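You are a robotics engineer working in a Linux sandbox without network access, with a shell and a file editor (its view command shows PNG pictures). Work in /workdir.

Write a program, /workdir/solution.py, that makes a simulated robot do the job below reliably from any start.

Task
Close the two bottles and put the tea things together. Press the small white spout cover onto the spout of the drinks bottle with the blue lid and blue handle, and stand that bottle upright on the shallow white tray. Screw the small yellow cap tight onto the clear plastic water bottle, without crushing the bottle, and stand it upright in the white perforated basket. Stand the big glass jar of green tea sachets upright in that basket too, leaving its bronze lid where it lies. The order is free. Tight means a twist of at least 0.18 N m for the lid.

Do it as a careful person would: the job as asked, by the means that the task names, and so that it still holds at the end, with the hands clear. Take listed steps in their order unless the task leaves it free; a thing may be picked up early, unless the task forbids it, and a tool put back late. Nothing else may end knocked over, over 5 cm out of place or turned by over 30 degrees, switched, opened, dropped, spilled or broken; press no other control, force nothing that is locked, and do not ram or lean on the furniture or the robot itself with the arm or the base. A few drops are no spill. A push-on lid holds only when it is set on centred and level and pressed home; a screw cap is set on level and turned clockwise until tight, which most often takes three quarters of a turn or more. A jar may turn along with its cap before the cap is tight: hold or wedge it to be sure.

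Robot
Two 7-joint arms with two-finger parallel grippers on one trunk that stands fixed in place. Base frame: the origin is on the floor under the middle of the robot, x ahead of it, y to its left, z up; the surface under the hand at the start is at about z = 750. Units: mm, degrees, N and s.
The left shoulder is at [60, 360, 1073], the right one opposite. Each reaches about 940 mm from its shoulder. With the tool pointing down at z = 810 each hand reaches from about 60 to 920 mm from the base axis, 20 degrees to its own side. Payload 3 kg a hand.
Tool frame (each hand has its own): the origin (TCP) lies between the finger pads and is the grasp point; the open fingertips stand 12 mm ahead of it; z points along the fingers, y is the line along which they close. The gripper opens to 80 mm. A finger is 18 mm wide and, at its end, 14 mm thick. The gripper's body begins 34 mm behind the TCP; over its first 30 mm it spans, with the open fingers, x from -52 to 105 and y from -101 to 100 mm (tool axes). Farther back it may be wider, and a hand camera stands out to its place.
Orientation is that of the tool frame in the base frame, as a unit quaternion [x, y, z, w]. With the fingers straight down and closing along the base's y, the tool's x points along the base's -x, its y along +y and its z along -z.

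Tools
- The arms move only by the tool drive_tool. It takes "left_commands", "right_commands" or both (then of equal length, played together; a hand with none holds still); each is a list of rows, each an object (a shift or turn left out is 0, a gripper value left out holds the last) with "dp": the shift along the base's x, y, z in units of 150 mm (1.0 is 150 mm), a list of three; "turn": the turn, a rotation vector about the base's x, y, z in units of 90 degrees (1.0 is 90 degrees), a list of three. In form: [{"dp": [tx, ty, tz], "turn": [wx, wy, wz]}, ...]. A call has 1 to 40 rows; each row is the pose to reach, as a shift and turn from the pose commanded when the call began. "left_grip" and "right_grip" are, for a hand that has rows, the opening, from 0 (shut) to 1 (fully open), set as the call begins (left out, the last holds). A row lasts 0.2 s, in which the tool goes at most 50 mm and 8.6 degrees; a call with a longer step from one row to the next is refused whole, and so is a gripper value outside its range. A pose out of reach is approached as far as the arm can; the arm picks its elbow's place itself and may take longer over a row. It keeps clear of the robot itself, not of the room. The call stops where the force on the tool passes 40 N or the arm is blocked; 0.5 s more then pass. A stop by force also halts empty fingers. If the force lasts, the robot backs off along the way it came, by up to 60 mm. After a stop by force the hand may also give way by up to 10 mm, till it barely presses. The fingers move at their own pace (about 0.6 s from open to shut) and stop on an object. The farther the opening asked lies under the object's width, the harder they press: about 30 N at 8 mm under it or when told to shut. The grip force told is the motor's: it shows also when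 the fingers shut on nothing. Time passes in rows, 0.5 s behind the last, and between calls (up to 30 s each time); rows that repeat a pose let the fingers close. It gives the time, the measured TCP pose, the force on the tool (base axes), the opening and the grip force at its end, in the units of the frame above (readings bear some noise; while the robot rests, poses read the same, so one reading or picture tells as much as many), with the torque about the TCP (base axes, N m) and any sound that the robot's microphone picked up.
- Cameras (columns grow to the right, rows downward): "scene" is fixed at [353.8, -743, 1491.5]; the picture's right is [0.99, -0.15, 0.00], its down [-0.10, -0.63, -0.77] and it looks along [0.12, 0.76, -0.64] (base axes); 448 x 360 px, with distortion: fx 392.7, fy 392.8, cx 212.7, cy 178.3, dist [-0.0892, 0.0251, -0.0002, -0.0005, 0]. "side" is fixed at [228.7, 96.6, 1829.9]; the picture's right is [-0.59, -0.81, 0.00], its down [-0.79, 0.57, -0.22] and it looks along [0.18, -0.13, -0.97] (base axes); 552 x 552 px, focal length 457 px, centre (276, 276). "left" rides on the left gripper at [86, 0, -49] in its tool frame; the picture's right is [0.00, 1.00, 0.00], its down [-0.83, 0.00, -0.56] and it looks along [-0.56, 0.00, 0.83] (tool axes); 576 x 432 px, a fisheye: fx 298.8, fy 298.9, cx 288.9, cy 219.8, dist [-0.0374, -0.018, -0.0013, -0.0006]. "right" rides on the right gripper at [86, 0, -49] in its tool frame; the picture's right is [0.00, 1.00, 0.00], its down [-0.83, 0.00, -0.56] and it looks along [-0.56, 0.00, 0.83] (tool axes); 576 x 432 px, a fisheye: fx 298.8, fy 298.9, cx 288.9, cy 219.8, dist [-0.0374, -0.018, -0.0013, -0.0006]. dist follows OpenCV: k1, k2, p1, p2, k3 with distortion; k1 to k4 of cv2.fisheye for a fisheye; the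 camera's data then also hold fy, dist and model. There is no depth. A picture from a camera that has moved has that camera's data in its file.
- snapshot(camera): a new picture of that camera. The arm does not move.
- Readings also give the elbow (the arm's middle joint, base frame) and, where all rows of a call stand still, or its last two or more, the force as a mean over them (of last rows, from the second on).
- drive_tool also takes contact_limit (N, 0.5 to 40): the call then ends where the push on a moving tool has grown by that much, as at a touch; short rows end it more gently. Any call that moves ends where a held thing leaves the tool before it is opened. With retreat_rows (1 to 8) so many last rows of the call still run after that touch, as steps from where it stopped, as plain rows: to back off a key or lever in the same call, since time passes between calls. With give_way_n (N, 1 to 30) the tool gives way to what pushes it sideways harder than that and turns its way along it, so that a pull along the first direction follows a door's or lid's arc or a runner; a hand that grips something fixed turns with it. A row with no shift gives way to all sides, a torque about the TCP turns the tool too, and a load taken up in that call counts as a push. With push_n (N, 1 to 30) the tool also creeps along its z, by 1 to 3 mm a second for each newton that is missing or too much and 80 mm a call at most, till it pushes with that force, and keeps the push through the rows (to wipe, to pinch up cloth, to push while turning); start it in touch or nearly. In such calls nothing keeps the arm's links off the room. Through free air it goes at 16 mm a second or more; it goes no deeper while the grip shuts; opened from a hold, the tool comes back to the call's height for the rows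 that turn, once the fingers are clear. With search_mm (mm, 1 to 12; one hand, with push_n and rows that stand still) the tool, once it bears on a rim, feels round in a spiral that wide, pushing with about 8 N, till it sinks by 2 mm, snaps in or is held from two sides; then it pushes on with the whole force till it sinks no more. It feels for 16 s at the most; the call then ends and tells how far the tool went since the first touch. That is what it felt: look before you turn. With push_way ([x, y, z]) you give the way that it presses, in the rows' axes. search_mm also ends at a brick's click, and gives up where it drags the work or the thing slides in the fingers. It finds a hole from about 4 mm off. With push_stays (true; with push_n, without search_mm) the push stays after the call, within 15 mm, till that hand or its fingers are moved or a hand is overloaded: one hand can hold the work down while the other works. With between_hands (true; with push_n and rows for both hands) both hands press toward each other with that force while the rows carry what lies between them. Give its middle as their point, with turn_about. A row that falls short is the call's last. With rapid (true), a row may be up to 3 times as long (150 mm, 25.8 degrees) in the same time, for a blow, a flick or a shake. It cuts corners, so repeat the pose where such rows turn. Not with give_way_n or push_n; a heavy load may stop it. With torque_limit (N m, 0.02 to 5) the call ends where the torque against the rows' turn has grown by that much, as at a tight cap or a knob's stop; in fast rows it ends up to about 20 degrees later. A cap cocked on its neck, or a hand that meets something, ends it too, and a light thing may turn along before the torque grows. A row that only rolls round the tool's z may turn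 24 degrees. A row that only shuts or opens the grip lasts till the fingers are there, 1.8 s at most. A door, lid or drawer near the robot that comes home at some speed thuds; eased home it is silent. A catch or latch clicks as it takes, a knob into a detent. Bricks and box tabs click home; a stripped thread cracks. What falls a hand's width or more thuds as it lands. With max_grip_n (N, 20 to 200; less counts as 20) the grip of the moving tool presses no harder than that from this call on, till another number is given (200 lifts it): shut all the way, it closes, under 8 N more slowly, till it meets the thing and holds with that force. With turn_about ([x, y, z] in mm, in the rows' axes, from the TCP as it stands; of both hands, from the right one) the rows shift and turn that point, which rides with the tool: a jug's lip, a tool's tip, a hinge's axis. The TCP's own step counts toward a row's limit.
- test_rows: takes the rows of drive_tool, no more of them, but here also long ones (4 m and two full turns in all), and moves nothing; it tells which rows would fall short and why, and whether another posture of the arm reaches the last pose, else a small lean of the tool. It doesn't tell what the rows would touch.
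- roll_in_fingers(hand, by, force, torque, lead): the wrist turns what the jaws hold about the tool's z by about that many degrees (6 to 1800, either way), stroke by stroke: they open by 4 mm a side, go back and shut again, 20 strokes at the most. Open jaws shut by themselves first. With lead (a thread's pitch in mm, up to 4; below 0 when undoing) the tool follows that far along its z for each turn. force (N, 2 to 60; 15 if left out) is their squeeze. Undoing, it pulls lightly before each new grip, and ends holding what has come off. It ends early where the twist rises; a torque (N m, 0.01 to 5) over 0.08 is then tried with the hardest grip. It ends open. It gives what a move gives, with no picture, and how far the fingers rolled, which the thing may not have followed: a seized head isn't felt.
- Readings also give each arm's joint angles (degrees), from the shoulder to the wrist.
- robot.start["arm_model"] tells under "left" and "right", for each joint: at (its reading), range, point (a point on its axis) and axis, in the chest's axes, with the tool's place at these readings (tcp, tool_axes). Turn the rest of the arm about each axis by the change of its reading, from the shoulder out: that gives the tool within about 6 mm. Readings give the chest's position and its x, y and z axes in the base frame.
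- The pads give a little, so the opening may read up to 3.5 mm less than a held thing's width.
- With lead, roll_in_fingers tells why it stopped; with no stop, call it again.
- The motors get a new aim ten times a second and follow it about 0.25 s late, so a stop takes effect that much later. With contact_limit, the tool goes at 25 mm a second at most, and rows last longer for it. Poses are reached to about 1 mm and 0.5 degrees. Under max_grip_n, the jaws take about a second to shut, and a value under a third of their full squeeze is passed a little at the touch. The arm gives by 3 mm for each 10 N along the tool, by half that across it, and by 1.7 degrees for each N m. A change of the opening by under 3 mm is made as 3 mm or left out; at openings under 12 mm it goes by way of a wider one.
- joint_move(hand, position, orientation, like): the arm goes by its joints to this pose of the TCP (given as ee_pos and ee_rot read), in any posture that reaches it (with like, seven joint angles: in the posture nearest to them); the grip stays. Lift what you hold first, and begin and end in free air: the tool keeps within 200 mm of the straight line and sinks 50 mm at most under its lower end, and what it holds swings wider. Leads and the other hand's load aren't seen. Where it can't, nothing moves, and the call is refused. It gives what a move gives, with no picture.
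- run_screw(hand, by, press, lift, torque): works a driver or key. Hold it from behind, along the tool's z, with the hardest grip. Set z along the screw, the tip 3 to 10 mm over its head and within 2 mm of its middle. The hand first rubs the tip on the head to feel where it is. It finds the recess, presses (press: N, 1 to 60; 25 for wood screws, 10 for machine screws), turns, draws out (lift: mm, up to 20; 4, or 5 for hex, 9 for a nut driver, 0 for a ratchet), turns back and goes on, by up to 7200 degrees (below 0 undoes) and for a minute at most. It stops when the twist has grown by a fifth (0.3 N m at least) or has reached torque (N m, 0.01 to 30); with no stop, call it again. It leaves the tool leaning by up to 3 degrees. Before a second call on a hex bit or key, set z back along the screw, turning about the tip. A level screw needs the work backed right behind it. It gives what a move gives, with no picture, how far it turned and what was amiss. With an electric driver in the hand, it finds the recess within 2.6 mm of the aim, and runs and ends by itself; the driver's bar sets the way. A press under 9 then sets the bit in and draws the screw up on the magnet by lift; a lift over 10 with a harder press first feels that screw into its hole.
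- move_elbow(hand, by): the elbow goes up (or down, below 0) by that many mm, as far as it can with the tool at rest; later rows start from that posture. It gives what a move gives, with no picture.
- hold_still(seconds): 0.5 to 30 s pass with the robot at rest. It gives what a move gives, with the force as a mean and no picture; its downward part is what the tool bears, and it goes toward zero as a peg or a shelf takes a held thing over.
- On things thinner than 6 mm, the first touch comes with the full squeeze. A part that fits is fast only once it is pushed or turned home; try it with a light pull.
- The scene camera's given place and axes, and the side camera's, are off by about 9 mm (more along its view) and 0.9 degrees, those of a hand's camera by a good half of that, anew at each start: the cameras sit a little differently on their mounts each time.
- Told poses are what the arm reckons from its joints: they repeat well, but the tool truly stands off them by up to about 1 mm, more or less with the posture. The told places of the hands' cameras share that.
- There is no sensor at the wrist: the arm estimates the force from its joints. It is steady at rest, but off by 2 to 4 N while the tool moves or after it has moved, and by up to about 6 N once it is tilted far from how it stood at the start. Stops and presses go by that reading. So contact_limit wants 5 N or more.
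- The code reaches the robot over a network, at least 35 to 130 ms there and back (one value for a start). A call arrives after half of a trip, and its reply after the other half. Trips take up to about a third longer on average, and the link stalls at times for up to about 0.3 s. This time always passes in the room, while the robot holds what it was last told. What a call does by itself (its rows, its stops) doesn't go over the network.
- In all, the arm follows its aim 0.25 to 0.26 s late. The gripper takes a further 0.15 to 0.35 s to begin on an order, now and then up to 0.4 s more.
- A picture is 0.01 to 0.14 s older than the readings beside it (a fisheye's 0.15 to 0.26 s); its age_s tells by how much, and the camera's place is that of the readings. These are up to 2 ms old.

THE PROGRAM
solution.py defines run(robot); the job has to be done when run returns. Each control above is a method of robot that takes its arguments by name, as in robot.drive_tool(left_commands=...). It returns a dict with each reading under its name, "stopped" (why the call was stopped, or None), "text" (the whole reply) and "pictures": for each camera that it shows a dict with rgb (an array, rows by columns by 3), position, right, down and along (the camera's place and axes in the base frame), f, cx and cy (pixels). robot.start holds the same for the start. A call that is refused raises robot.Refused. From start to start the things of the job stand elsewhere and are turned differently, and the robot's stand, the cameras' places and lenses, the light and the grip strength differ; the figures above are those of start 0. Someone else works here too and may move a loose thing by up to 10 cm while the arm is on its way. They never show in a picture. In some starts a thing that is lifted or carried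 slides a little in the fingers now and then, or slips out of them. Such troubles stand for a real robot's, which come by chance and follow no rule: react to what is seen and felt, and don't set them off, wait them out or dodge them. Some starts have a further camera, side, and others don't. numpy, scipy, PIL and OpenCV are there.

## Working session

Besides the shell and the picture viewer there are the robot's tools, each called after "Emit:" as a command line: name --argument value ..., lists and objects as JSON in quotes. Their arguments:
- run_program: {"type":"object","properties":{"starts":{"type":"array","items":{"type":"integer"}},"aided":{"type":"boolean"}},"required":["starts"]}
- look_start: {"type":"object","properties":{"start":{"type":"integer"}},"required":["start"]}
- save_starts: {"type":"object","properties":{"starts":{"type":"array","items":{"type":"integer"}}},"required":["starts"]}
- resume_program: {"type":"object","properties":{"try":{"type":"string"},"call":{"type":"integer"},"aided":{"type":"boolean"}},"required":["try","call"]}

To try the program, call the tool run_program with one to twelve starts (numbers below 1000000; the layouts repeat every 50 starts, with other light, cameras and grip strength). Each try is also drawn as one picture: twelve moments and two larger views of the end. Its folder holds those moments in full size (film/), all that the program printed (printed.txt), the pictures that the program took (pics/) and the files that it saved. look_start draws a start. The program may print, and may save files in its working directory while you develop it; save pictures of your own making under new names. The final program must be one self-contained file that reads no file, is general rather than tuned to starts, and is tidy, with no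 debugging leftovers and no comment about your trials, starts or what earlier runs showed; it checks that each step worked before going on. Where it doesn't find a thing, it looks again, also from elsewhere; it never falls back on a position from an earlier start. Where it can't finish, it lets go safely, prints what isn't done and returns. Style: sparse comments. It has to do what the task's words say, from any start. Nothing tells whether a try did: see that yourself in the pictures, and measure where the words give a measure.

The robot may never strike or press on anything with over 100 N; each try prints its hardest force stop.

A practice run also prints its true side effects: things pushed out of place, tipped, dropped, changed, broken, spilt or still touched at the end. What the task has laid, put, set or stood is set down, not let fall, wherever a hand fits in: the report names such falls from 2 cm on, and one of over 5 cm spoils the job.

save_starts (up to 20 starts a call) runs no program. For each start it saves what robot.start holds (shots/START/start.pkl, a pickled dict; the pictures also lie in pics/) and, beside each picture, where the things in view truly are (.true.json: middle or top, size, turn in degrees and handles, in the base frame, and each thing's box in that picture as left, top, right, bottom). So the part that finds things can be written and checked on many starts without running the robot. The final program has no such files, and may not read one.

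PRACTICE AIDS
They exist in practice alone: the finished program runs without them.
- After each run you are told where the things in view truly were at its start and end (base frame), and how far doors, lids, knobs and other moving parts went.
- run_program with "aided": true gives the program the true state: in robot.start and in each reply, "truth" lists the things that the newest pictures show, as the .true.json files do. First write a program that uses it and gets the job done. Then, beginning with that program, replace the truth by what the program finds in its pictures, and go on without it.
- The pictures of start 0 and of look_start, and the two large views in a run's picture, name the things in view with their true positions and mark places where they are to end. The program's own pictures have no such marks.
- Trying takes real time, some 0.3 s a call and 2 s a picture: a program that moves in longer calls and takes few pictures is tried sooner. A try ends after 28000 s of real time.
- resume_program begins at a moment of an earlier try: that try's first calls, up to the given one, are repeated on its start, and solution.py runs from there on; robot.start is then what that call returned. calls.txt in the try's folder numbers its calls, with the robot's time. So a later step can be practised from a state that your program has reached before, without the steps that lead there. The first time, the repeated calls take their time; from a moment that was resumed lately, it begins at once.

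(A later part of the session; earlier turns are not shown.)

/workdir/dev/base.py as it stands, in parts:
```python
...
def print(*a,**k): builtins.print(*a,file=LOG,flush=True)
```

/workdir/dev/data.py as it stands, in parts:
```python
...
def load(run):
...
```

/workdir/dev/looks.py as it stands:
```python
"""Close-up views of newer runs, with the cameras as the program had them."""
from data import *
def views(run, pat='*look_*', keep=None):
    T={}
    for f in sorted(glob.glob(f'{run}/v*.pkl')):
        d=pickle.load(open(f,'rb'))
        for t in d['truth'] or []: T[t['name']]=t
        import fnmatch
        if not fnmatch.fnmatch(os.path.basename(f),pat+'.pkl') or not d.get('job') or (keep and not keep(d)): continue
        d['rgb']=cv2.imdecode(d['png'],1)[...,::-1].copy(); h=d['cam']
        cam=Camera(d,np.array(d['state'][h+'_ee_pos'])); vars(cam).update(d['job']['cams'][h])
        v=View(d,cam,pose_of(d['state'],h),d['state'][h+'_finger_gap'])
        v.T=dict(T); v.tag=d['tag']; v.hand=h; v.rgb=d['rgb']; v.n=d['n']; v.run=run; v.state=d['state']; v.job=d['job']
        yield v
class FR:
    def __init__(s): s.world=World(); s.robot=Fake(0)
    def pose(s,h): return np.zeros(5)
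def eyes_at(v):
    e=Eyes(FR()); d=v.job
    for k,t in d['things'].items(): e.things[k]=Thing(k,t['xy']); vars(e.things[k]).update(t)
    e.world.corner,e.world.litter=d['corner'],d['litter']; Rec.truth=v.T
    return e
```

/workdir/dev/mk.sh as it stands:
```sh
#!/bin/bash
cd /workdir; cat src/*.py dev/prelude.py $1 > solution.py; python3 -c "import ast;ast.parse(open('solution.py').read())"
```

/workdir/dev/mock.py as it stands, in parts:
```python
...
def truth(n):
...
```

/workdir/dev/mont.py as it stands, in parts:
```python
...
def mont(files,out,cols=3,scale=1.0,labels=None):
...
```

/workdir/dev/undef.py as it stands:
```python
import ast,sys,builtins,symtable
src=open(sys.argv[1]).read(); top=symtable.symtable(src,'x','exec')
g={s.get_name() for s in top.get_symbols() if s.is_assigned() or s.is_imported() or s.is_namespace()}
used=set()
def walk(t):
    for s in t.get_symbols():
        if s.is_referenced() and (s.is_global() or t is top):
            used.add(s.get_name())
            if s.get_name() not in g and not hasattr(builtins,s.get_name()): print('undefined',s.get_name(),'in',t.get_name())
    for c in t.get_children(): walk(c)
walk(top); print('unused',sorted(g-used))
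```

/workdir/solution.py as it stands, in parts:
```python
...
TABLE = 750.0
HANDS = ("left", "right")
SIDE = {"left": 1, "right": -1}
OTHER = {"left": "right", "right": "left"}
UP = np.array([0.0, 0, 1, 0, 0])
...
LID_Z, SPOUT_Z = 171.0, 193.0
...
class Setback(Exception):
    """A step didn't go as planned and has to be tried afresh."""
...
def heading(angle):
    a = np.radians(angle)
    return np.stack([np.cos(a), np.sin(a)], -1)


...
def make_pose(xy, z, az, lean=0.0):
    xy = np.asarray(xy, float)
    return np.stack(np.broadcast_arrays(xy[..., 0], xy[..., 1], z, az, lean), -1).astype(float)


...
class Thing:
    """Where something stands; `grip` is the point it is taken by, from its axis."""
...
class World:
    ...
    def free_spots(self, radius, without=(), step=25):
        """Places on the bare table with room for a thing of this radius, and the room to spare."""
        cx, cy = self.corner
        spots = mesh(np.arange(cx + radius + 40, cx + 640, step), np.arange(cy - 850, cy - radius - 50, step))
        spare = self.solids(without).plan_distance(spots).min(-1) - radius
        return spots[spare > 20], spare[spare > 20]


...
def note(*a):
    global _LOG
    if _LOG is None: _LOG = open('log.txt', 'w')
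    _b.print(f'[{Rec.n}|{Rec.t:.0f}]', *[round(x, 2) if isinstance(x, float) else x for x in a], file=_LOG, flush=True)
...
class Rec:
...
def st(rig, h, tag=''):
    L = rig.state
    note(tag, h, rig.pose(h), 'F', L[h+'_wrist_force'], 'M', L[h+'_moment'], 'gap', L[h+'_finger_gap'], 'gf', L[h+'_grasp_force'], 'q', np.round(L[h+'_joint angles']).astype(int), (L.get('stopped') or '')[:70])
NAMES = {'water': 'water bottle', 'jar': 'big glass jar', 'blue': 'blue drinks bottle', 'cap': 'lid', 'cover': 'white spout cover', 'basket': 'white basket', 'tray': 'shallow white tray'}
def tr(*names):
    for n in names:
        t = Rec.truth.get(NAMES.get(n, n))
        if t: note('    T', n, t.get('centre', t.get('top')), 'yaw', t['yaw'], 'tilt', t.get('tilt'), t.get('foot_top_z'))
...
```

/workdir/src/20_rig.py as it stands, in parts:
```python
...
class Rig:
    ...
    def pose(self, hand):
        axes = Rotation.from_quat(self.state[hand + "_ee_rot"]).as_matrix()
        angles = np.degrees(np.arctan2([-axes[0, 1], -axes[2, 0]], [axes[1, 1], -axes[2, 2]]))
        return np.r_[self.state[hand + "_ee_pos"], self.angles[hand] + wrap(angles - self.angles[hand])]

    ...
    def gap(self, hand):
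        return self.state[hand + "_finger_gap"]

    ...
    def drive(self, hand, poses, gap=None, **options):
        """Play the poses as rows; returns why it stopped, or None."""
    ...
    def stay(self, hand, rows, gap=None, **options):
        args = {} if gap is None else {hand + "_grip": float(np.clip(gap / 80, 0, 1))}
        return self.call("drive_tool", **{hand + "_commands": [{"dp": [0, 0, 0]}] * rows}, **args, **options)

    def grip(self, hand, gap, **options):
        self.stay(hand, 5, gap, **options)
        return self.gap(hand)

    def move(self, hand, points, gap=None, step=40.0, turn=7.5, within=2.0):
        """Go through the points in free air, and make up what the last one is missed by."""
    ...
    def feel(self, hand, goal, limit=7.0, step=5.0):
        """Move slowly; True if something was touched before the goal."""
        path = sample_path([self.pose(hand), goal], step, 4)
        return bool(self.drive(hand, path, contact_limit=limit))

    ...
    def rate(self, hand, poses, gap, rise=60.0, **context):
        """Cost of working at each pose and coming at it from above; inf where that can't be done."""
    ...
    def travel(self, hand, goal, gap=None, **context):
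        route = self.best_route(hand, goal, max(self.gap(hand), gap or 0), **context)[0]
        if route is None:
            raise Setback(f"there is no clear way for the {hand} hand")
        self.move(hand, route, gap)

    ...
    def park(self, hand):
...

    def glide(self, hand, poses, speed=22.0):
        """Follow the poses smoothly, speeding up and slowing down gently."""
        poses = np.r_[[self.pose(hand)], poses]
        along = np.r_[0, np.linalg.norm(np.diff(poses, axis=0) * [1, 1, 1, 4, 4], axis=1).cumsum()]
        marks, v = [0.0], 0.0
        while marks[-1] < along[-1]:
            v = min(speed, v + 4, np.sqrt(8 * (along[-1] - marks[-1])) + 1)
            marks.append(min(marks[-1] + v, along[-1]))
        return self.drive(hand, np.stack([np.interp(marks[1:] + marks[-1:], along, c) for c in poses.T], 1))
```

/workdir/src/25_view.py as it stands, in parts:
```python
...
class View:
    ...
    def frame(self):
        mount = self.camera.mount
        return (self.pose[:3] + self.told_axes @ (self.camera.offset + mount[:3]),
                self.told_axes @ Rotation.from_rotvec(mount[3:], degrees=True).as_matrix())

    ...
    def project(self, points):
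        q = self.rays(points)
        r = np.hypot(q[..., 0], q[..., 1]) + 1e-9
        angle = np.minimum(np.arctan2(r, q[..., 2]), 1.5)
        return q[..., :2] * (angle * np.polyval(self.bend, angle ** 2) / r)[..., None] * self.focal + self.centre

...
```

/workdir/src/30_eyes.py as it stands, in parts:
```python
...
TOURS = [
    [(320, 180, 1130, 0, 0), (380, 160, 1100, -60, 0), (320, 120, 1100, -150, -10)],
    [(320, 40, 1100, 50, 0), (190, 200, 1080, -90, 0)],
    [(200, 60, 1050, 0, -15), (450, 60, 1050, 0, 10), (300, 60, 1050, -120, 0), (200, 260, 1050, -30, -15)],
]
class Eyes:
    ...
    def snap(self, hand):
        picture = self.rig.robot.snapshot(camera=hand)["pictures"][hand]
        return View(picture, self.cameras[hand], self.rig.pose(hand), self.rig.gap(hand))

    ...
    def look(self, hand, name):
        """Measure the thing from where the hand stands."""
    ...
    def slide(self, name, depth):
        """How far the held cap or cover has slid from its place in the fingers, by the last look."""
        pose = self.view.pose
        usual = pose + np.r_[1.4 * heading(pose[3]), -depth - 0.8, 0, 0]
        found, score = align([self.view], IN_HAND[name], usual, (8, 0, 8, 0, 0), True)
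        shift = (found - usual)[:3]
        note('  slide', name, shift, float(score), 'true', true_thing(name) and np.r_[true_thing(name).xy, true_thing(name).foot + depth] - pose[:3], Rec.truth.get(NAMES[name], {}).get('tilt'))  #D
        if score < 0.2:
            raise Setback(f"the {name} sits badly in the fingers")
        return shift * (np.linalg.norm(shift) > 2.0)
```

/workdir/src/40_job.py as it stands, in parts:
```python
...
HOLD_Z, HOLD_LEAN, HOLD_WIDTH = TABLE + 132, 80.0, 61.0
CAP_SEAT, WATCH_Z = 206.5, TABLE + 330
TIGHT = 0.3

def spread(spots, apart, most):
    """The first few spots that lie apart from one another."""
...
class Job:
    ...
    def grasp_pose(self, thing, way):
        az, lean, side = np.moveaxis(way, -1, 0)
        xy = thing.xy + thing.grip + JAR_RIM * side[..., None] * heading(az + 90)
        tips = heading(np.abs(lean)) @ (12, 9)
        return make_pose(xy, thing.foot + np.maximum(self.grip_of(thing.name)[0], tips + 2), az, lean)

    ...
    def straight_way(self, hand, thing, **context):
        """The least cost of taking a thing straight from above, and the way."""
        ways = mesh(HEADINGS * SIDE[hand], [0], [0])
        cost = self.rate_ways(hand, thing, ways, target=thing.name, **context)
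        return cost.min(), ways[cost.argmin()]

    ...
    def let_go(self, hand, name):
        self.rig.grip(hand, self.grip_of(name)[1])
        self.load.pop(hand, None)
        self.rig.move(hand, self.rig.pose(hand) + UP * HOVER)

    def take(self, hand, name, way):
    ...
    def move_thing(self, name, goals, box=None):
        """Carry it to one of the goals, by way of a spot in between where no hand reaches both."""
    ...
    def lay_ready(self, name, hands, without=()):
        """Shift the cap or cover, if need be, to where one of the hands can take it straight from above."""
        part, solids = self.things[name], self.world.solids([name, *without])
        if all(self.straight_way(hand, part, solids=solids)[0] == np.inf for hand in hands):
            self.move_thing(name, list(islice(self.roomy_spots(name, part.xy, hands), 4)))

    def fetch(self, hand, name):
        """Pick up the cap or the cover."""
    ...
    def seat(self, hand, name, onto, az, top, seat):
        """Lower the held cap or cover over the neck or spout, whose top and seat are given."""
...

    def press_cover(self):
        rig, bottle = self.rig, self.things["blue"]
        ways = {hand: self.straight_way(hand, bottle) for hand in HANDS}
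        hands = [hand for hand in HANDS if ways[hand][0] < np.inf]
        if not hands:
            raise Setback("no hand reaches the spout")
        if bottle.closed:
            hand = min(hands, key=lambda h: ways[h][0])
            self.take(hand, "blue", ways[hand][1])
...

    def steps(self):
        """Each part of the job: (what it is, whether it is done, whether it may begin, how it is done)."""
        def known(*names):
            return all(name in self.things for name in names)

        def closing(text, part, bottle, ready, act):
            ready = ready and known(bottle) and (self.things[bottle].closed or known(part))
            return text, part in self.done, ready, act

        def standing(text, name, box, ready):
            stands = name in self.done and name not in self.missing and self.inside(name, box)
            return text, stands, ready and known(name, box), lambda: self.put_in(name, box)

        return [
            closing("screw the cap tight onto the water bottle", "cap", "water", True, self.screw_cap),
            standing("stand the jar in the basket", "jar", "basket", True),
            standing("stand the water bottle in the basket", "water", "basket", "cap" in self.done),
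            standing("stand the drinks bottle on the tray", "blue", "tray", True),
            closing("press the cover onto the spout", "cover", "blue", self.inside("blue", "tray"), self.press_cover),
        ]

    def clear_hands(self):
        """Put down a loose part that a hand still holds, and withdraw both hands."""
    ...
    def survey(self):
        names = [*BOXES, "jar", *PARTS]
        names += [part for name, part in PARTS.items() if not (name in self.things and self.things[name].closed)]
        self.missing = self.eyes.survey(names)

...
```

View /workdir/view/a.png

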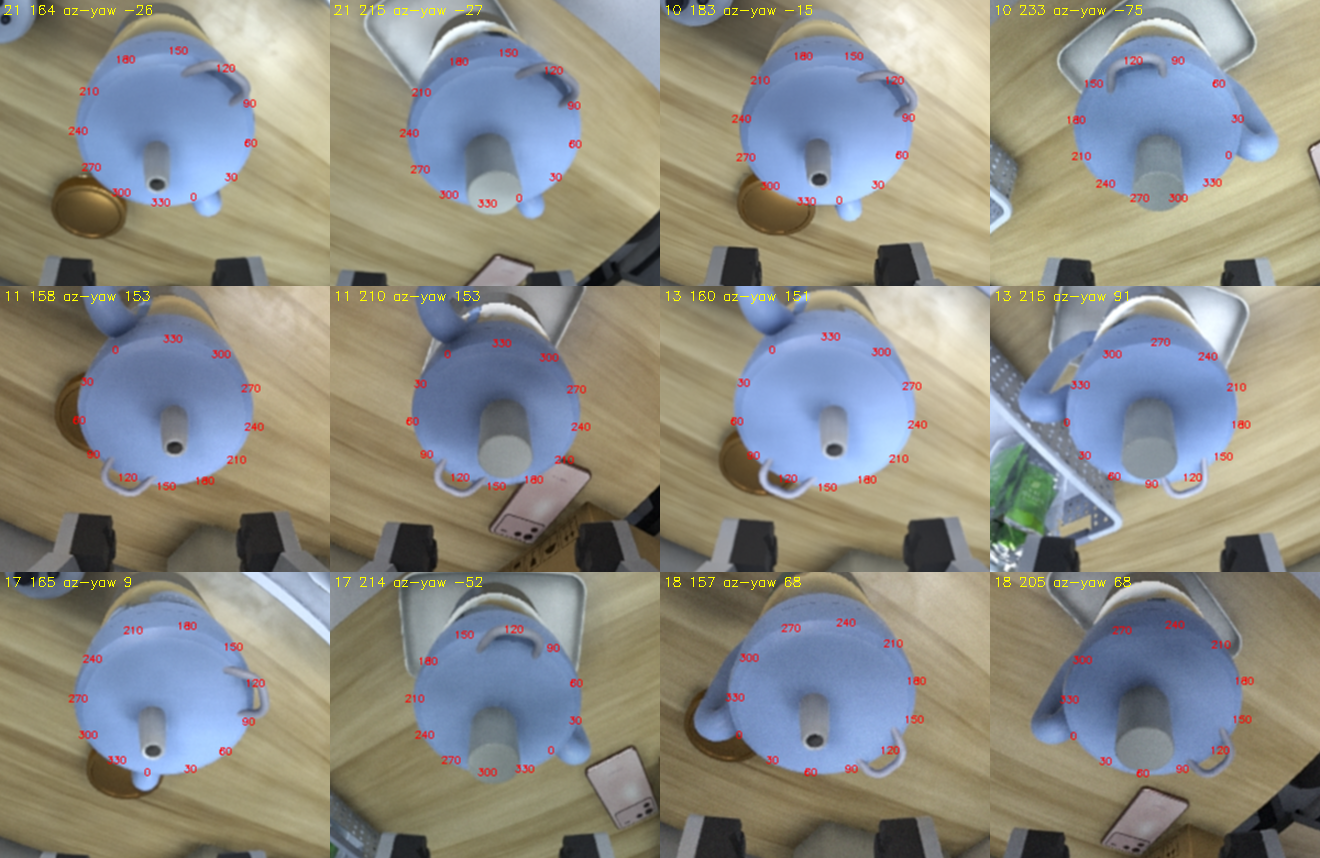

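```bash
cd /workdir; python3 - <<'EOF'
def sub(f,a,b,n=1):
    s=open(f).read(); assert s.count(a)>=1,(f,a); open(f,'w').write(s.replace(a,b,n))
R='src/20_rig.py'; J='src/40_job.py'; E='src/30_eyes.py'
s=open(J).read()
a=s.index('    def press_cover(self):'); b=s.index('    def steps(self):')
s=s[:a]+'''    def press_home(self, hand):
        """Press on the cover with the shut fingertips, harder and harder, until it snaps."""
        rig, bottle = self.rig, self.things["blue"]
        touch = make_pose(bottle.xy + bottle.grip, bottle.foot + COVER_TOP + 12, rig.pose(hand)[3])
        rig.grip(hand, 0)
        rig.move(hand, touch + UP * 14, within=1.0)
        rig.feel(hand, touch - UP * 6, 6, 2)
        st(rig, hand, f'touch {touch}'); tr('cover')  #D
        for force in (15, 22, 30):
            if "snap" not in rig.heard:
                rig.stay(hand, 8, push_n=force)
                st(rig, hand, f'push{force} {rig.heard}'); tr('cover')  #D
        for step in (1, 3):
            if "snap" not in rig.heard:
                rig.feel(hand, rig.pose(hand) - UP * 16, 39, step)
                st(rig, hand, f'hard{step} {rig.heard}'); tr('cover')  #D
        rig.move(hand, touch + UP * 45)
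        rig.grip(hand, 46)

    def press_cover(self):
        rig, bottle = self.rig, self.things["blue"]
        ways = {hand: self.straight_way(hand, bottle) for hand in HANDS}
        hands = [hand for hand in HANDS if ways[hand][0] < np.inf]
        if not hands:
            raise Setback("no hand reaches the spout")
        if bottle.closed:
            hand = min(hands, key=lambda h: ways[h][0])
        else:
            self.lay_ready("cover", hands)
            hand = min(hands, key=lambda h: ways[h][0] + self.straight_way(h, self.things["cover"])[0])
            note('cover', hand, ways[hand])  #D
            self.fetch(hand, "cover")
            rig.heard = ""
        grasp = self.grasp_pose(bottle, ways[hand][1])
        rig.tried.append((hand, grasp))
        rig.travel(hand, grasp + UP * 80, onward=[grasp + UP * 10], target="blue")
        if hand in self.load:
            self.seat(hand, "cover", "blue", grasp[3], SPOUT_Z, LID_Z)
            self.let_go(hand, "cover")
        if self.eyes.look(hand, "blue").closed and "snap" not in rig.heard:
            self.press_home(hand)
        if not self.eyes.look(hand, "blue").closed or "snap" not in rig.heard:
            raise Setback("the cover didn't snap on")
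        self.done.add("cover")

'''+s[b:]
s=s.replace('CAP_SEAT, WATCH_Z = 206.5, TABLE + 330\n','CAP_SEAT, COVER_TOP, WATCH_Z = 206.5, LID_Z + 31, TABLE + 330\n')
open(J,'w').write(s)
sub(E,'''        if score < 0.2:
            raise Setback(f"the {name} sits badly in the fingers")
        return shift * (np.linalg.norm(shift) > 2.0)
''','''        return shift * (score > 0.17 and np.linalg.norm(shift) > 2.0)
''')
sub(R,'def glide(self, hand, poses, speed=22.0):','def glide(self, hand, poses, speed=16.0):')
EOF
cat > dev/e14.py <<'EOF'


def run(robot):
    """Drop the small parts and topple the bottles, to see how they come to lie and what they look like."""
    rng = np.random.default_rng(int(sum(robot.start['left_ee_pos']) * 10))
    robot = Rec(robot); job = Job(robot); rig, eyes = job.rig, job.eyes
    job.survey()
    def tour():
        job.clear_hands(); eyes.tour(TOURS[0])
    def closeups(n, c, k=3):
        for _ in range(20):
            h = HANDS[rng.integers(2)]; p = make_pose(c[:2], TABLE + rng.choice([60, 80, 110]) + 60 * (n in ('blue', 'water')), rng.uniform(-170, 60) * SIDE[h], rng.choice([0, 0, -20, -45]))
            if k and rig.rate(h, p[None], 60, 20)[0] < np.inf:
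                with suppress(Setback):
                    rig.park(OTHER[h]); rig.travel(h, p, 60); Rec.tag = 'near_' + n; eyes.snap(h); k -= 1
    for n in ('cap', 'cover'):
        for i in range(3):
            try:
                t = Rec.truth[NAMES[n]]; job.things[n] = th = Thing(n, t['centre'][:2])
                h = min(HANDS, key=lambda h: job.straight_way(h, th)[0]); cost, way = job.straight_way(h, th)
                if cost == np.inf: break
                g = job.grasp_pose(th, way); g[2] = TABLE + 15
                job.clear_hands(); rig.travel(h, g + UP * 60, 70, onward=[g], target=n); rig.feel(h, g); rig.grip(h, 0, max_grip_n=200); rig.move(h, g + UP * 60)
                del job.things[n]
                spots, spare = job.world.free_spots(60); spot = spots[(np.linalg.norm(spots - (560, 50), axis=1) - 2 * spare + rng.uniform(0, 80, len(spots))).argmin()]
                z = rng.uniform(60, 330); rig.travel(h, make_pose(spot, TABLE + z, way[0], rng.uniform(-8, 8)))
                rig.drive(h, [rig.pose(h) + np.r_[k * 8 * heading(rng.uniform(0, 360) * 0 + 30 * i), 0, 0, 0] for k in range(1, 6)], 80)
                tour(); t = Rec.truth[NAMES[n]]
                note('DROPPED', n, 'from', spot, round(z), 'to', t['centre'], 'tilt', t.get('tilt'), 'yaw', t['yaw'], t)
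                job.things[n] = Thing(n, t['centre'][:2]); closeups(n, t['centre'])
            except Setback as why:
                note('SETBACK', why)
    n = ('blue', 'water')[rng.integers(2)]
    try:
        spots, spare = job.world.free_spots(60, [n]); order = np.argsort(np.linalg.norm(spots - (560, 50), axis=1) - 2 * spare)
        job.clear_hands(); job.move_thing(n, [Thing(n, s) for s in spread(spots[order], 50, 3)])
        h = min(HANDS, key=lambda h: job.straight_way(h, job.things[n])[0]); way = job.straight_way(h, job.things[n])[1]
        for i in range(3):
            g = job.take(h, n, way); rig.move(h, g + UP * 19)
            d = heading(rng.uniform(0, 360)); v = (10, 22, 40)[i]
            rig.drive(h, [g + UP * 19 + np.r_[k * v * d, 0, 0, 0] for k in range(1, 5)], 60)
            job.load.clear(); rig.move(h, rig.pose(h) + UP * 60); tour(); t = Rec.truth[NAMES[n]]
            note('DROPPED', n, v, 'from', g, 'to', t['centre'], 'tilt', t.get('tilt'), t)
            if t.get('tilt', 0) > 10: break
            eyes.survey([n])
        else:
            g = job.take(h, n, way); rig.move(h, g + [0, 0, 25, 0, -35]); rig.grip(h, 60); job.load.clear(); rig.move(h, rig.pose(h) + UP * 60); tour(); t = Rec.truth[NAMES[n]]
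            note('TOPPLED', n, t)
        job.things.pop(n); closeups(n, t['centre'], 4)
    except Setback as why:
        note('SETBACK', why)
    job.clear_hands()
EOF
dev/mk.sh dev/e14.py; python3 dev/undef.py solution.py
```

```text
unused ['_time', 'load_job', 'run']
```

Emit:
run_program --starts '[53,55,58,64,70,74]' --aided true

```text
start 53: the program ran to its end; ended at 936 s after 419 calls; force stops 0; side effects: drink bottle tipped; spout cover tipped; spare water/cap was dropped, not set down; spout cover was dropped, not set down; picture: runs/022_start53/film.png
truly, at the start (base frame, mm): blue bottle lid middle [727.0, -169.0, 920.0], turned -116.0 degrees; water bottle middle [772.0, 224.0, 856.0], turned 104.0 degrees; blue drinks bottle middle [717.0, -186.0, 831.0], turned -116.0 degrees; shallow white tray middle [400.0, 336.0, 761.0], turned 128.0 degrees; white basket top [488.0, -119.0, 753.0], turned 5.0 degrees; big glass jar middle [755.0, 11.0, 850.0], turned -90.0 degrees; green bag of rice crackers middle [795.0, -470.0, 1145.0], turned -88.0 degrees; biscuit tub lid middle [867.0, 439.0, 1025.0], turned -90.0 degrees; tall carton inner long flap middle [826.0, 441.0, 1288.0], turned to 168.3 degrees (shut 0.0, open 175.0); biscuit tub middle [867.0, 439.0, 966.0], turned -90.0 degrees; lid middle [630.0, 200.0, 756.0], turned -90.0 degrees; pink phone middle [689.0, 351.0, 755.0], turned -87.0 degrees; white spout cover middle [590.0, 90.0, 765.0], turned -90.0 degrees; tall carton near short flap middle [734.0, 618.0, 1276.0], turned to -0.0 degrees (shut 0.0, open 175.0); red pen middle [938.0, 415.0, 961.0], turned -86.0 degrees; pink pen cap middle [965.0, 378.0, 1012.0], turned -90.0 degrees
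truly, at the end (base frame, mm): blue bottle lid middle [684.0, -36.0, 796.0], turned 74.0 degrees; water bottle middle [772.0, 224.0, 856.0], turned 104.0 degrees; blue drinks bottle middle [603.0, 3.0, 782.0], turned 74.0 degrees; shallow white tray middle [400.0, 336.0, 761.0], turned 128.0 degrees; white basket top [479.0, -160.0, 753.0], turned -8.0 degrees; big glass jar middle [755.0, 11.0, 850.0], turned -90.0 degrees
truly, parts that move: tall carton inner long flap turns from 0 (shut) to 175 (open) degrees: 168.3 at the start, 168.3 to 168.3 on the way, 168.3 at the end; tall carton near short flap turns from 0 (shut) to 175 (open) degrees: -0 at the start, -0 to -0 on the way, -0 at the end; controller power button slides from 0 (shut) to 1 (open) mm: -0 at the start, -0 to -0 on the way, -0 at the end; controller menu button slides from 0 (shut) to 1 (open) mm: -0 at the start, -0 to -0 on the way, -0 at the end; controller thumb stick turns from 0 (shut) to 22 (open) degrees: 0 at the start, 0 to 0 on the way, 0 at the end; controller grip button slides from 0 (shut) to 3 (open) mm: -0 at the start, -0 to -0 on the way, -0 at the end

start 55: the program ran to its end; ended at 756 s after 346 calls; force stops 0; side effects: spout cover tipped; spare water tipped; spilled 223 ml or g; white tray was pushed out of place; spare water/cap was dropped, not set down; something was spilt; picture: runs/022_start55/film.png
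truly, at the start (base frame, mm): blue bottle lid middle [621.0, -210.0, 920.0], turned 146.0 degrees; water bottle middle [777.0, 292.0, 856.0], turned -155.0 degrees; blue drinks bottle middle [605.0, -198.0, 831.0], turned 146.0 degrees; shallow white tray middle [330.0, 293.0, 761.0], turned -90.0 degrees; white basket top [310.0, -152.0, 753.0], turned -107.0 degrees; big glass jar middle [655.0, 11.0, 850.0], turned -90.0 degrees; green bag of rice crackers middle [695.0, -470.0, 1145.0], turned -88.0 degrees; controller thumb stick middle [588.0, -330.0, 802.0], turned to 0.0 degrees (shut 0.0, open 22.0); controller menu button middle [579.0, -309.0, 796.0], slid to -0.0 (shut 0.0, open 1.0); controller power button middle [568.0, -321.0, 796.0], slid to -0.0 (shut 0.0, open 1.0); big parcel middle [699.0, -545.0, 1015.0], turned -93.0 degrees; game controller middle [539.0, -324.0, 773.0], turned -88.0 degrees; controller grip button middle [529.0, -318.0, 770.0], slid to -0.0 (shut 0.0, open 3.0); tall carton inner long flap middle [726.0, 441.0, 1288.0], turned to 168.3 degrees (shut 0.0, open 175.0); big white box middle [591.0, -535.0, 827.0], turned -92.0 degrees; tea sachet middle [666.0, -17.0, 818.0], turned 31.0 degrees
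truly, at the end (base frame, mm): blue bottle lid middle [621.0, -210.0, 920.0], turned 146.0 degrees; water bottle middle [499.0, 274.0, 781.0], turned -1.0 degrees; blue drinks bottle middle [605.0, -198.0, 831.0], turned 146.0 degrees; shallow white tray middle [249.0, 294.0, 761.0], turned -83.0 degrees; white basket top [310.0, -152.0, 753.0], turned -107.0 degrees; big glass jar middle [655.0, 11.0, 850.0], turned -90.0 degrees; tall carton near short flap middle [634.0, 618.0, 1276.0], turned to -0.0 degrees (shut 0.0, open 175.0); green bag of rice crackers middle [695.0, -470.0, 1145.0], turned -88.0 degrees
truly, parts that move: controller thumb stick turns from 0 (shut) to 22 (open) degrees: 0 at the start, 0 to 0 on the way, 0 at the end; controller menu button slides from 0 (shut) to 1 (open) mm: -0 at the start, -0 to -0 on the way, -0 at the end; controller power button slides from 0 (shut) to 1 (open) mm: -0 at the start, -0 to -0 on the way, -0 at the end; controller grip button slides from 0 (shut) to 3 (open) mm: -0 at the start, -0 to -0 on the way, -0 at the end; tall carton inner long flap turns from 0 (shut) to 175 (open) degrees: 168.3 at the start, 168.3 to 168.3 on the way, 168.3 at the end; tall carton near short flap turns from 0 (shut) to 175 (open) degrees: -0 at the start, -0 to -0 on the way, -0 at the end

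start 58: the program ran to its end; ended at 942 s after 430 calls; force stops 0; side effects: spout cover tipped; spare water tipped; spilled 214 ml or g; spare water/cap was dropped, not set down; spout cover was dropped, not set down; something was spilt; picture: runs/022_start58/film.png
truly, at the start (base frame, mm): blue bottle lid middle [758.0, -171.0, 920.0], turned -10.0 degrees; water bottle middle [795.0, 169.0, 856.0], turned -138.0 degrees; blue drinks bottle middle [778.0, -176.0, 831.0], turned -10.0 degrees; shallow white tray middle [462.0, 331.0, 761.0], turned -30.0 degrees; white basket top [544.0, -173.0, 753.0], turned -175.0 degrees; big glass jar middle [805.0, -38.0, 850.0], turned -90.0 degrees; white plastic basket middle [544.0, -173.0, 790.0], turned -175.0 degrees; tall carton inner long flap middle [876.0, 391.0, 1288.0], turned to 168.3 degrees (shut 0.0, open 175.0)
truly, at the end (base frame, mm): blue bottle lid middle [758.0, -171.0, 920.0], turned -10.0 degrees; water bottle middle [605.0, 232.0, 782.0], turned 149.0 degrees; blue drinks bottle middle [778.0, -176.0, 831.0], turned -10.0 degrees; shallow white tray middle [462.0, 331.0, 761.0], turned -30.0 degrees; white basket top [544.0, -173.0, 753.0], turned -175.0 degrees; big glass jar middle [805.0, -38.0, 850.0], turned -90.0 degrees
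truly, parts that move: tall carton inner long flap turns from 0 (shut) to 175 (open) degrees: 168.3 at the start, 168.3 to 168.3 on the way, 168.3 at the end; controller thumb stick turns from 0 (shut) to 22 (open) degrees: 0 at the start, 0 to 0 on the way, 0 at the end; controller grip button slides from 0 (shut) to 3 (open) mm: -0 at the start, -0 to -0 on the way, -0 at the end; controller menu button slides from 0 (shut) to 1 (open) mm: -0 at the start, -0 to -0 on the way, -0 at the end; controller power button slides from 0 (shut) to 1 (open) mm: -0 at the start, -0 to -0 on the way, -0 at the end

start 64: the program ran to its end; ended at 605 s after 279 calls; force stops 0; side effects: spout cover tipped; picture: runs/022_start64/film.png
truly, at the start (base frame, mm): blue bottle lid middle [788.0, -215.0, 920.0], turned -62.0 degrees; water bottle middle [907.0, 158.0, 856.0], turned 22.0 degrees; blue drinks bottle middle [796.0, -234.0, 831.0], turned -62.0 degrees; shallow white tray middle [549.0, 251.0, 761.0], turned -89.0 degrees; white basket top [481.0, -339.0, 753.0], turned -93.0 degrees; big glass jar middle [855.0, -38.0, 850.0], turned -90.0 degrees; green bag of rice crackers middle [896.0, -520.0, 1145.0], turned -88.0 degrees; lid middle [730.0, 150.0, 756.0], turned -90.0 degrees; white spout cover middle [690.0, 40.0, 765.0], turned -90.0 degrees; tea sachet middle [812.0, -27.0, 819.0], turned 79.0 degrees; tea sachet middle [848.0, -6.0, 818.0], turned -154.0 degrees; tea sachet middle [823.0, -43.0, 822.0], turned -79.0 degrees; tall carton inner long flap middle [926.0, 391.0, 1288.0], turned to 168.3 degrees (shut 0.0, open 175.0); biscuit tub lid middle [967.0, 389.0, 1025.0], turned -90.0 degrees; tea sachet middle [851.0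, -44.0, 821.0], turned 79.0 degrees; tea sachet middle [875.0, -35.0, 817.0], turned 34.0 degrees
truly, at the end (base frame, mm): blue bottle lid middle [788.0, -215.0, 920.0], turned -62.0 degrees; water bottle middle [718.0, 44.0, 856.0], turned 21.0 degrees; blue drinks bottle middle [796.0, -234.0, 831.0], turned -62.0 degrees; shallow white tray middle [549.0, 251.0, 761.0], turned -89.0 degrees; white basket top [481.0, -339.0, 753.0], turned -93.0 degrees; big glass jar middle [855.0, -38.0, 850.0], turned -90.0 degrees
truly, parts that move: tall carton inner long flap turns from 0 (shut) to 175 (open) degrees: 168.3 at the start, 168.3 to 168.3 on the way, 168.3 at the end; controller thumb stick turns from 0 (shut) to 22 (open) degrees: 0 at the start, 0 to 0 on the way, 0 at the end; controller grip button slides from 0 (shut) to 3 (open) mm: -0 at the start, -0 to -0 on the way, -0 at the end; controller menu button slides from 0 (shut) to 1 (open) mm: -0 at the start, -0 to -0 on the way, -0 at the end; controller power button slides from 0 (shut) to 1 (open) mm: -0 at the start, -0 to -0 on the way, -0 at the end

start 70: the program ran to its end; ended at 879 s after 395 calls; force stops 0; side effects: drink bottle tipped; spout cover tipped; drink bottle was dropped, not set down; spare water/cap was dropped, not set down; spout cover was dropped, not set down; picture: runs/022_start70/film.png
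truly, at the start (base frame, mm): blue bottle lid middle [687.0, -263.0, 920.0], turned -17.0 degrees; water bottle middle [829.0, 36.0, 856.0], turned -118.0 degrees; blue drinks bottle middle [706.0, -270.0, 831.0], turned -17.0 degrees; shallow white tray middle [486.0, 181.0, 761.0], turned -140.0 degrees; white basket top [405.0, -237.0, 753.0], turned 84.0 degrees; big glass jar middle [755.0, -88.0, 850.0], turned -90.0 degrees; tall carton inner long flap middle [826.0, 341.0, 1288.0], turned to 168.3 degrees (shut 0.0, open 175.0); biscuit tub lid middle [867.0, 339.0, 1025.0], turned -90.0 degrees; white plastic basket middle [405.0, -237.0, 790.0], turned 84.0 degrees; controller power button middle [668.0, -421.0, 796.0], slid to -0.0 (shut 0.0, open 1.0); biscuit tub middle [867.0, 339.0, 966.0], turned -90.0 degrees; controller thumb stick middle [688.0, -430.0, 802.0], turned to 0.0 degrees (shut 0.0, open 22.0); controller grip button middle [629.0, -418.0, 770.0], slid to -0.0 (shut 0.0, open 3.0); game controller middle [639.0, -424.0, 773.0], turned -88.0 degrees; green bag of rice crackers middle [796.0, -570.0, 1145.0], turned -88.0 degrees; lid middle [630.0, 100.0, 756.0], turned -90.0 degrees
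truly, at the end (base frame, mm): blue bottle lid middle [688.0, 28.0, 794.0], turned -59.0 degrees; water bottle middle [829.0, 36.0, 856.0], turned -118.0 degrees; blue drinks bottle middle [620.0, -32.0, 782.0], turned -59.0 degrees; shallow white tray middle [486.0, 181.0, 761.0], turned -140.0 degrees; white basket top [400.0, -246.0, 753.0], turned 83.0 degrees; big glass jar middle [755.0, -90.0, 850.0], turned -88.0 degrees
truly, parts that move: tall carton inner long flap turns from 0 (shut) to 175 (open) degrees: 168.3 at the start, 168.3 to 168.3 on the way, 168.3 at the end; controller power button slides from 0 (shut) to 1 (open) mm: -0 at the start, -0 to -0 on the way, -0 at the end; controller thumb stick turns from 0 (shut) to 22 (open) degrees: 0 at the start, 0 to 0 on the way, 0 at the end; controller grip button slides from 0 (shut) to 3 (open) mm: -0 at the start, -0 to -0 on the way, -0 at the end; controller menu button slides from 0 (shut) to 1 (open) mm: -0 at the start, -0 to -0 on the way, -0 at the end

start 74: the program ran to its end; ended at 732 s after 337 calls; force stops 0; side effects: spout cover tipped; spare water/cap was dropped, not set down; spout cover was dropped, not set down; picture: runs/022_start74/film.png
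truly, at the start (base frame, mm): blue bottle lid middle [617.0, -157.0, 920.0], turned -110.0 degrees; water bottle middle [746.0, 230.0, 856.0], turned 169.0 degrees; blue drinks bottle middle [609.0, -175.0, 831.0], turned -110.0 degrees; shallow white tray middle [294.0, 149.0, 761.0], turned -19.0 degrees; white basket top [332.0, -123.0, 753.0], turned 165.0 degrees; big glass jar middle [655.0, 11.0, 850.0], turned -90.0 degrees; green bag of rice crackers middle [695.0, -470.0, 1145.0], turned -88.0 degrees; tall carton inner long flap middle [726.0, 441.0, 1288.0], turned to 168.3 degrees (shut 0.0, open 175.0); big parcel middle [699.0, -545.0, 1015.0], turned -93.0 degrees; biscuit tub lid middle [767.0, 439.0, 1025.0], turned -90.0 degrees; controller thumb stick middle [588.0, -330.0, 802.0], turned to 0.0 degrees (shut 0.0, open 22.0); lid middle [530.0, 200.0, 756.0], turned -90.0 degrees; white spout cover middle [490.0, 90.0, 765.0], turned -90.0 degrees; biscuit tub middle [767.0, 439.0, 966.0], turned -90.0 degrees; tea sachet middle [612.0, 23.0, 819.0], turned 79.0 degrees; game controller middle [539.0, -324.0, 773.0], turned -88.0 degrees
truly, at the end (base frame, mm): blue bottle lid middle [661.0, -108.0, 920.0], turned -109.0 degrees; water bottle middle [746.0, 230.0, 856.0], turned 169.0 degrees; blue drinks bottle middle [654.0, -126.0, 831.0], turned -109.0 degrees; shallow white tray middle [294.0, 149.0, 761.0], turned -19.0 degrees; white basket top [332.0, -123.0, 753.0], turned 165.0 degrees; big glass jar middle [655.0, 11.0, 850.0], turned -90.0 degrees
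truly, parts that move: tall carton inner long flap turns from 0 (shut) to 175 (open) degrees: 168.3 at the start, 168.3 to 168.3 on the way, 168.3 at the end; controller thumb stick turns from 0 (shut) to 22 (open) degrees: 0 at the start, 0 to 0 on the way, 0 at the end; controller grip button slides from 0 (shut) to 3 (open) mm: -0 at the start, -0 to -0 on the way, -0 at the end; tall carton near short flap turns from 0 (shut) to 175 (open) degrees: -0 at the start, -0 to -0 on the way, -0 at the end; controller menu button slides from 0 (shut) to 1 (open) mm: -0 at the start, -0 to -0 on the way, -0 at the end; controller power button slides from 0 (shut) to 1 (open) mm: -0 at the start, -0 to -0 on the way, -0 at the end
```

```bash
cd /workdir; for d in runs/022_start*; do echo == $d; grep -E "DROPPED|TOPPLED|SETBACK" $d/log.txt | sed 's/{.*//' | cut -c1-170; done; grep -h DROPPED runs/022_start53/log.txt | sed 's/.*{/{/' | cut -c1-330 | sed -n '2p;5p;8p'; grep -E "MOVED (white plastic|shallow)" runs/022_start5[35]/log.txt runs/022_start70/log.txt | cut -c1-220
```

```text
== runs/022_start53
[53|122] DROPPED cap from [450. 120.] 150 to [396.0, 63.0, 756.0] tilt 0 yaw -90.0 
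[92|207] DROPPED cap from [475. 120.] 203 to [510.0, 88.0, 756.0] tilt 0 yaw -93.0 
[122|268] DROPPED cap from [450.  95.] 80 to [449.0, 96.0, 822.0] tilt 5 yaw -93.0 
[158|356] DROPPED cover from [600. 145.] 72 to [623.0, 138.0, 765.0] tilt 0 yaw -105.0 
[191|443] DROPPED cover from [600. 145.] 75 to [612.0, 152.0, 765.0] tilt 0 yaw -105.0 
[230|526] DROPPED cover from [600. 145.] 159 to [721.0, 102.0, 762.0] tilt 90 yaw -119.0 
[267|606] DROPPED blue 10 from [569.4  93.3 936.  -30.    0. ] to [577.0, 71.0, 831.0] tilt 0 
[314|708] DROPPED blue 22 from [580.2  90.4 936.  -30.    0. ] to [599.0, 94.0, 831.0] tilt 0 
[361|807] DROPPED blue 40 from [600.8 113.  936.  -30.    0. ] to [652.0, 71.0, 831.0] tilt 0 
[408|909] TOPPLED blue 
== runs/022_start55
[53|128] DROPPED cap from [575. 170.] 238 to [575.0, 170.0, 979.0] tilt 6 yaw -90.0 
[87|208] DROPPED cap from [575. 145.] 243 to [600.0, 174.0, 756.0] tilt 180 yaw -1.0 
[118|286] DROPPED cap from [575. 170.] 275 to [584.0, 192.0, 756.0] tilt 180 yaw -6.0 
[151|357] DROPPED cover from [500.  95.] 119 to [307.0, 21.0, 762.0] tilt 90 yaw -70.0 
[194|457] DROPPED water 10 from [474.4  94.  957.  -30.    0. ] to [475.0, 103.0, 856.0] tilt 0 
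[241|548] DROPPED water 22 from [474.6 102.8 957.  -30.    0. ] to [459.0, 80.0, 856.0] tilt 0 
[285|634] DROPPED water 40 from [458.5  79.9 957.  -30.    0. ] to [443.0, 135.0, 856.0] tilt 0 
[335|734] TOPPLED water 
== runs/022_start58
[53|124] DROPPED cap from [475.   72.5] 308 to [506.0, 96.0, 756.0] tilt 0 yaw -84.0 
[89|200] DROPPED cap from [500.   47.5] 205 to [499.0, 48.0, 947.0] tilt 4 yaw -84.0 
[127|284] DROPPED cap from [475.   97.5] 89 to [499.0, 48.0, 947.0] tilt 4 yaw -84.0 
[163|369] DROPPED cover from [625.   47.5] 111 to [632.0, 15.0, 762.0] tilt 90 yaw -15.0 
[193|441] DROPPED cover from [625.  122.5] 274 to [660.0, 169.0, 765.0] tilt 180 yaw 52.0 
[227|526] DROPPED cover from [625.   47.5] 292 to [671.0, 92.0, 765.0] tilt 180 yaw -10.0 
[273|627] DROPPED water 10 from [574.1 122.2 957.  -30.    0. ] to [575.0, 115.0, 856.0] tilt 0 
[320|719] DROPPED water 22 from [574.8 115.4 957.  -30.    0. ] to [571.0, 87.0, 856.0] tilt 0 
[370|822] DROPPED water 40 from [570.8  87.9 957.  -30.    0. ] to [544.0, 124.0, 857.0] tilt 0 
[418|918] TOPPLED water 
== runs/022_start64
[56|131] DROPPED cap from [525.  20.] 132 to [523.0, 19.0, 873.0] tilt 6 yaw -89.0 
[93|209] DROPPED cap from [500.  -5.] 271 to [545.0, 7.0, 756.0] tilt 180 yaw -5.0 
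[127|278] DROPPED cap from [525.  20.] 101 to [525.0, 20.0, 844.0] tilt 174 yaw -4.0 
[163|356] DROPPED cover from [675.  45.] 153 to [821.0, 76.0, 762.0] tilt 90 yaw -77.0 
[198|435] DROPPED water 10 from [673.5  46.8 957.  -30.    0. ] to [671.0, 51.0, 856.0] tilt 0 
[248|541] DROPPED water 22 from [671.6  50.4 957.  -30.    0. ] to [665.0, 44.0, 856.0] tilt 0 
[278|598] SETBACK the left arm fell short
== runs/022_start70
[53|127] DROPPED cap from [625.   92.5] 157 to [635.0, 96.0, 756.0] tilt 0 yaw -90.0 
[92|216] DROPPED cap from [475.   -7.5] 92 to [475.0, -8.0, 833.0] tilt 4 yaw -91.0 
[122|283] DROPPED cover from [600.   42.5] 325 to [609.0, 43.0, 765.0] tilt 0 yaw -89.0 
[159|377] DROPPED cover from [625.   42.5] 221 to [639.0, 50.0, 765.0] tilt 0 yaw -88.0 
[192|455] DROPPED cover from [600.   17.5] 177 to [448.0, 72.0, 765.0] tilt 180 yaw -124.0 
[237|554] DROPPED blue 10 from [601.7 -38.5 936.   30.    0. ] to [632.0, -34.0, 831.0] tilt 0 
[287|656] DROPPED blue 22 from [612.9 -34.8 936.   30.    0. ] to [654.0, -33.0, 831.0] tilt 0 
[334|749] DROPPED blue 40 from [635.6 -36.8 936.   30.    0. ] to [604.0, -44.0, 831.0] tilt 0 
[381|849] TOPPLED blue 
== runs/022_start74
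[53|131] DROPPED cap from [550. 195.] 260 to [549.0, 195.0, 1002.0] tilt 8 yaw -90.0 
[86|202] DROPPED cap from [600. 170.] 101 to [621.0, 188.0, 756.0] tilt 180 yaw 20.0 
[119|273] DROPPED cap from [575. 170.] 276 to [573.0, 169.0, 1017.0] tilt 175 yaw 20.0 
[152|341] DROPPED cover from [475.  70.] 140 to [490.0, 90.0, 765.0] tilt 0 yaw -90.0 
[185|414] DROPPED cover from [500.  70.] 221 to [490.0, 90.0, 765.0] tilt 0 yaw -90.0 
[215|477] DROPPED cover from [500.  70.] 156 to [490.0, 90.0, 765.0] tilt 0 yaw -90.0 
[261|576] DROPPED blue 10 from [ 595.1 -156.8  936.   -30.     0. ] to [603.0, -172.0, 831.0] tilt 0 
[306|668] DROPPED blue 22 from [ 603.1 -153.6  936.   -30.     0. ] to [609.0, -145.0, 831.0] tilt 0 
[336|724] SETBACK the left arm fell short
{'name': 'lid', 'centre': [510.0, 88.0, 756.0], 'size': [32.0, 32.0, 13.0], 'yaw': -93.0, 'tilt': 0, 'foot_top_z': [750.0, 763.0]}
{'name': 'white spout cover', 'centre': [612.0, 152.0, 765.0], 'size': [23.0, 23.0, 31.0], 'yaw': -105.0, 'tilt': 0, 'foot_top_z': [750.0, 781.0]}
{'name': 'blue drinks bottle', 'centre': [599.0, 94.0, 831.0], 'size': [124.0, 82.0, 162.0], 'yaw': -113.0, 'tilt': 0, 'foot_top_z': [750.0, 912.0], 'handles': [[582.0, 52.0, 850.0]]}
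runs/022_start53/log.txt:[401|897] MOVED white plastic basket [488.0, -119.0, 790.0] -> [479.0, -160.0, 790.0] yaw 5.0 -8.0 tilt 0 L [261.0, 529.9, 1150.4] R [594.9, -179.8, 1129.5]
runs/022_start55/log.txt:[337|740] MOVED shallow white tray [330.0, 293.0, 761.0] -> [249.0, 294.0, 761.0] yaw -90.0 -83.0 tilt 0 L [259.6, 530.6, 1150.0] R [428.5, 143.3, 870.7]
runs/022_start70/log.txt:[374|837] MOVED white plastic basket [405.0, -237.0, 790.0] -> [400.0, -246.0, 790.0] yaw 84.0 83.0 tilt 0 L [259.8, 529.4, 1150.4] R [595.3, -180.1, 1129.6]
```

```bash
cd /workdir/dev; cat > l5.py <<'EOF'
from looks import *
rows={}
for run in sorted(glob.glob('/workdir/runs/022_start*')):
    for v in views(run,'*near_c*'):
        n=v.tag[5:]; t=v.T[NAMES[n]]
        if t['centre'][2]>770: continue
        c=v.project(np.array(t['centre'],float)); d=np.linalg.norm(v.frame()[0]-t['centre']); s=d/60
        im=cv2.resize(v.rgb[...,::-1],None,fx=s,fy=s,interpolation=cv2.INTER_CUBIC)
        rows.setdefault((n,round(t['tilt']/90)),[]).append((cv2.getRectSubPix(im,(240,240),tuple(map(float,c*s))),f"{run[-2:]}/{v.n} t{t['tilt']} l{v.pose[4]:.0f}"))
L=[]
for k in sorted(rows):
    r=rows[k]; print(k,len(r)); r=[r[i] for i in np.linspace(0,len(r)-1,9 if k[1] else 9).astype(int)]; L+=r
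mont([a for a,b in L],'/workdir/view/a.png',9,0.66,[b for a,b in L])
EOF
python3 l5.py
```

```text
('cap', 0) 35
('cap', 2) 15
('cover', 0) 21
('cover', 1) 6
('cover', 2) 9
```

View /workdir/view/a.png

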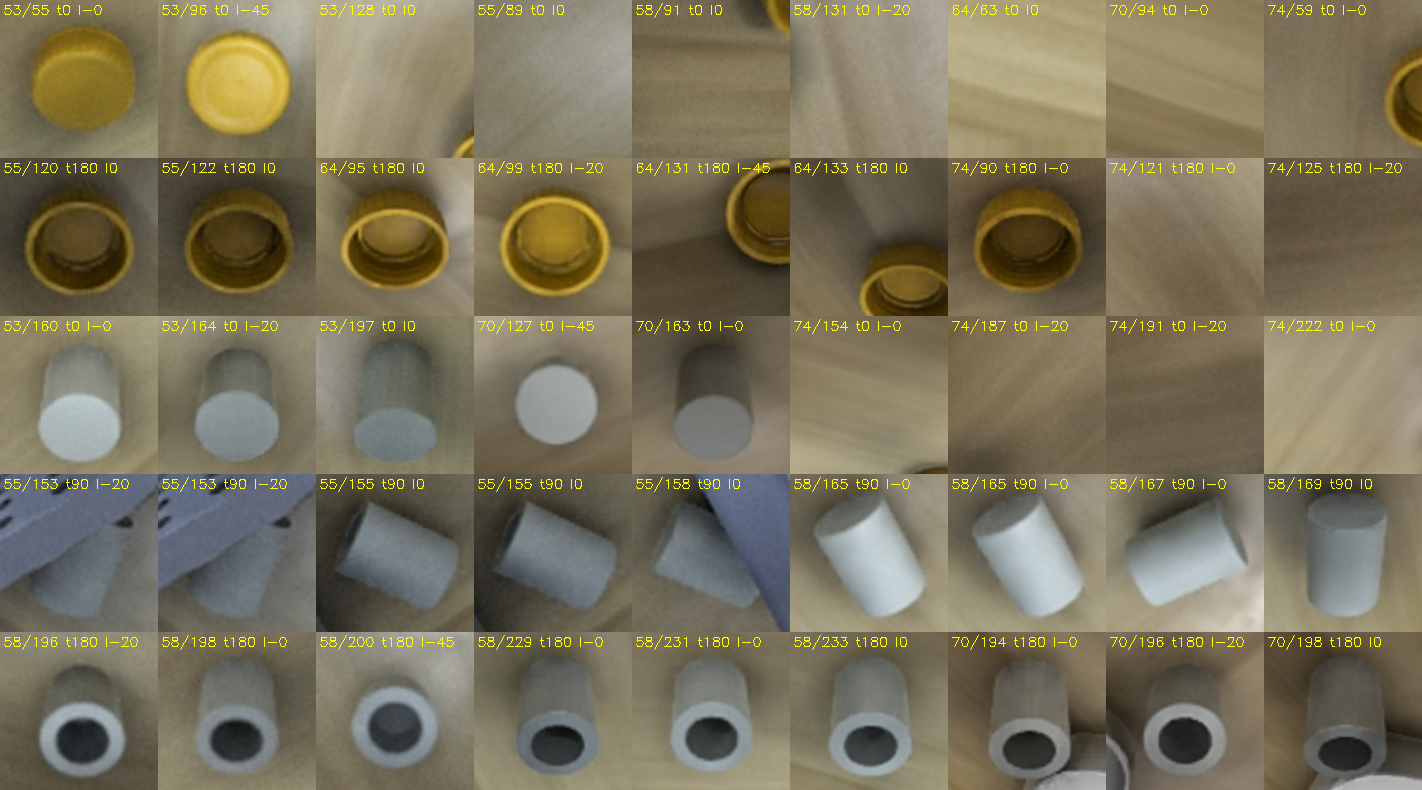

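```bash
cd /workdir; cat > dev/e15.py <<'EOF'


def run(robot):
    robot = Rec(robot); job = Job(robot); rig = job.rig
    st(rig, 'right', 'gripped'); tr('blue', 'blue bottle lid')
    p = rig.pose('right')
    rig.glide('right', [p + UP * 19]); st(rig, 'right', 'lifted'); tr('blue', 'blue bottle lid')
    for k in range(1, 9):
        rig.glide('right', [p + UP * 19 + np.r_[k * 35 * heading(112), 0, 0, 0]]); st(rig, 'right', k); tr('blue', 'blue bottle lid')
        if rig.gap('right') < 3: break
    rig.stay('right', 5); tr('blue', 'blue bottle lid')
EOF
dev/mk.sh dev/e15.py
```

```text
(no output)
```

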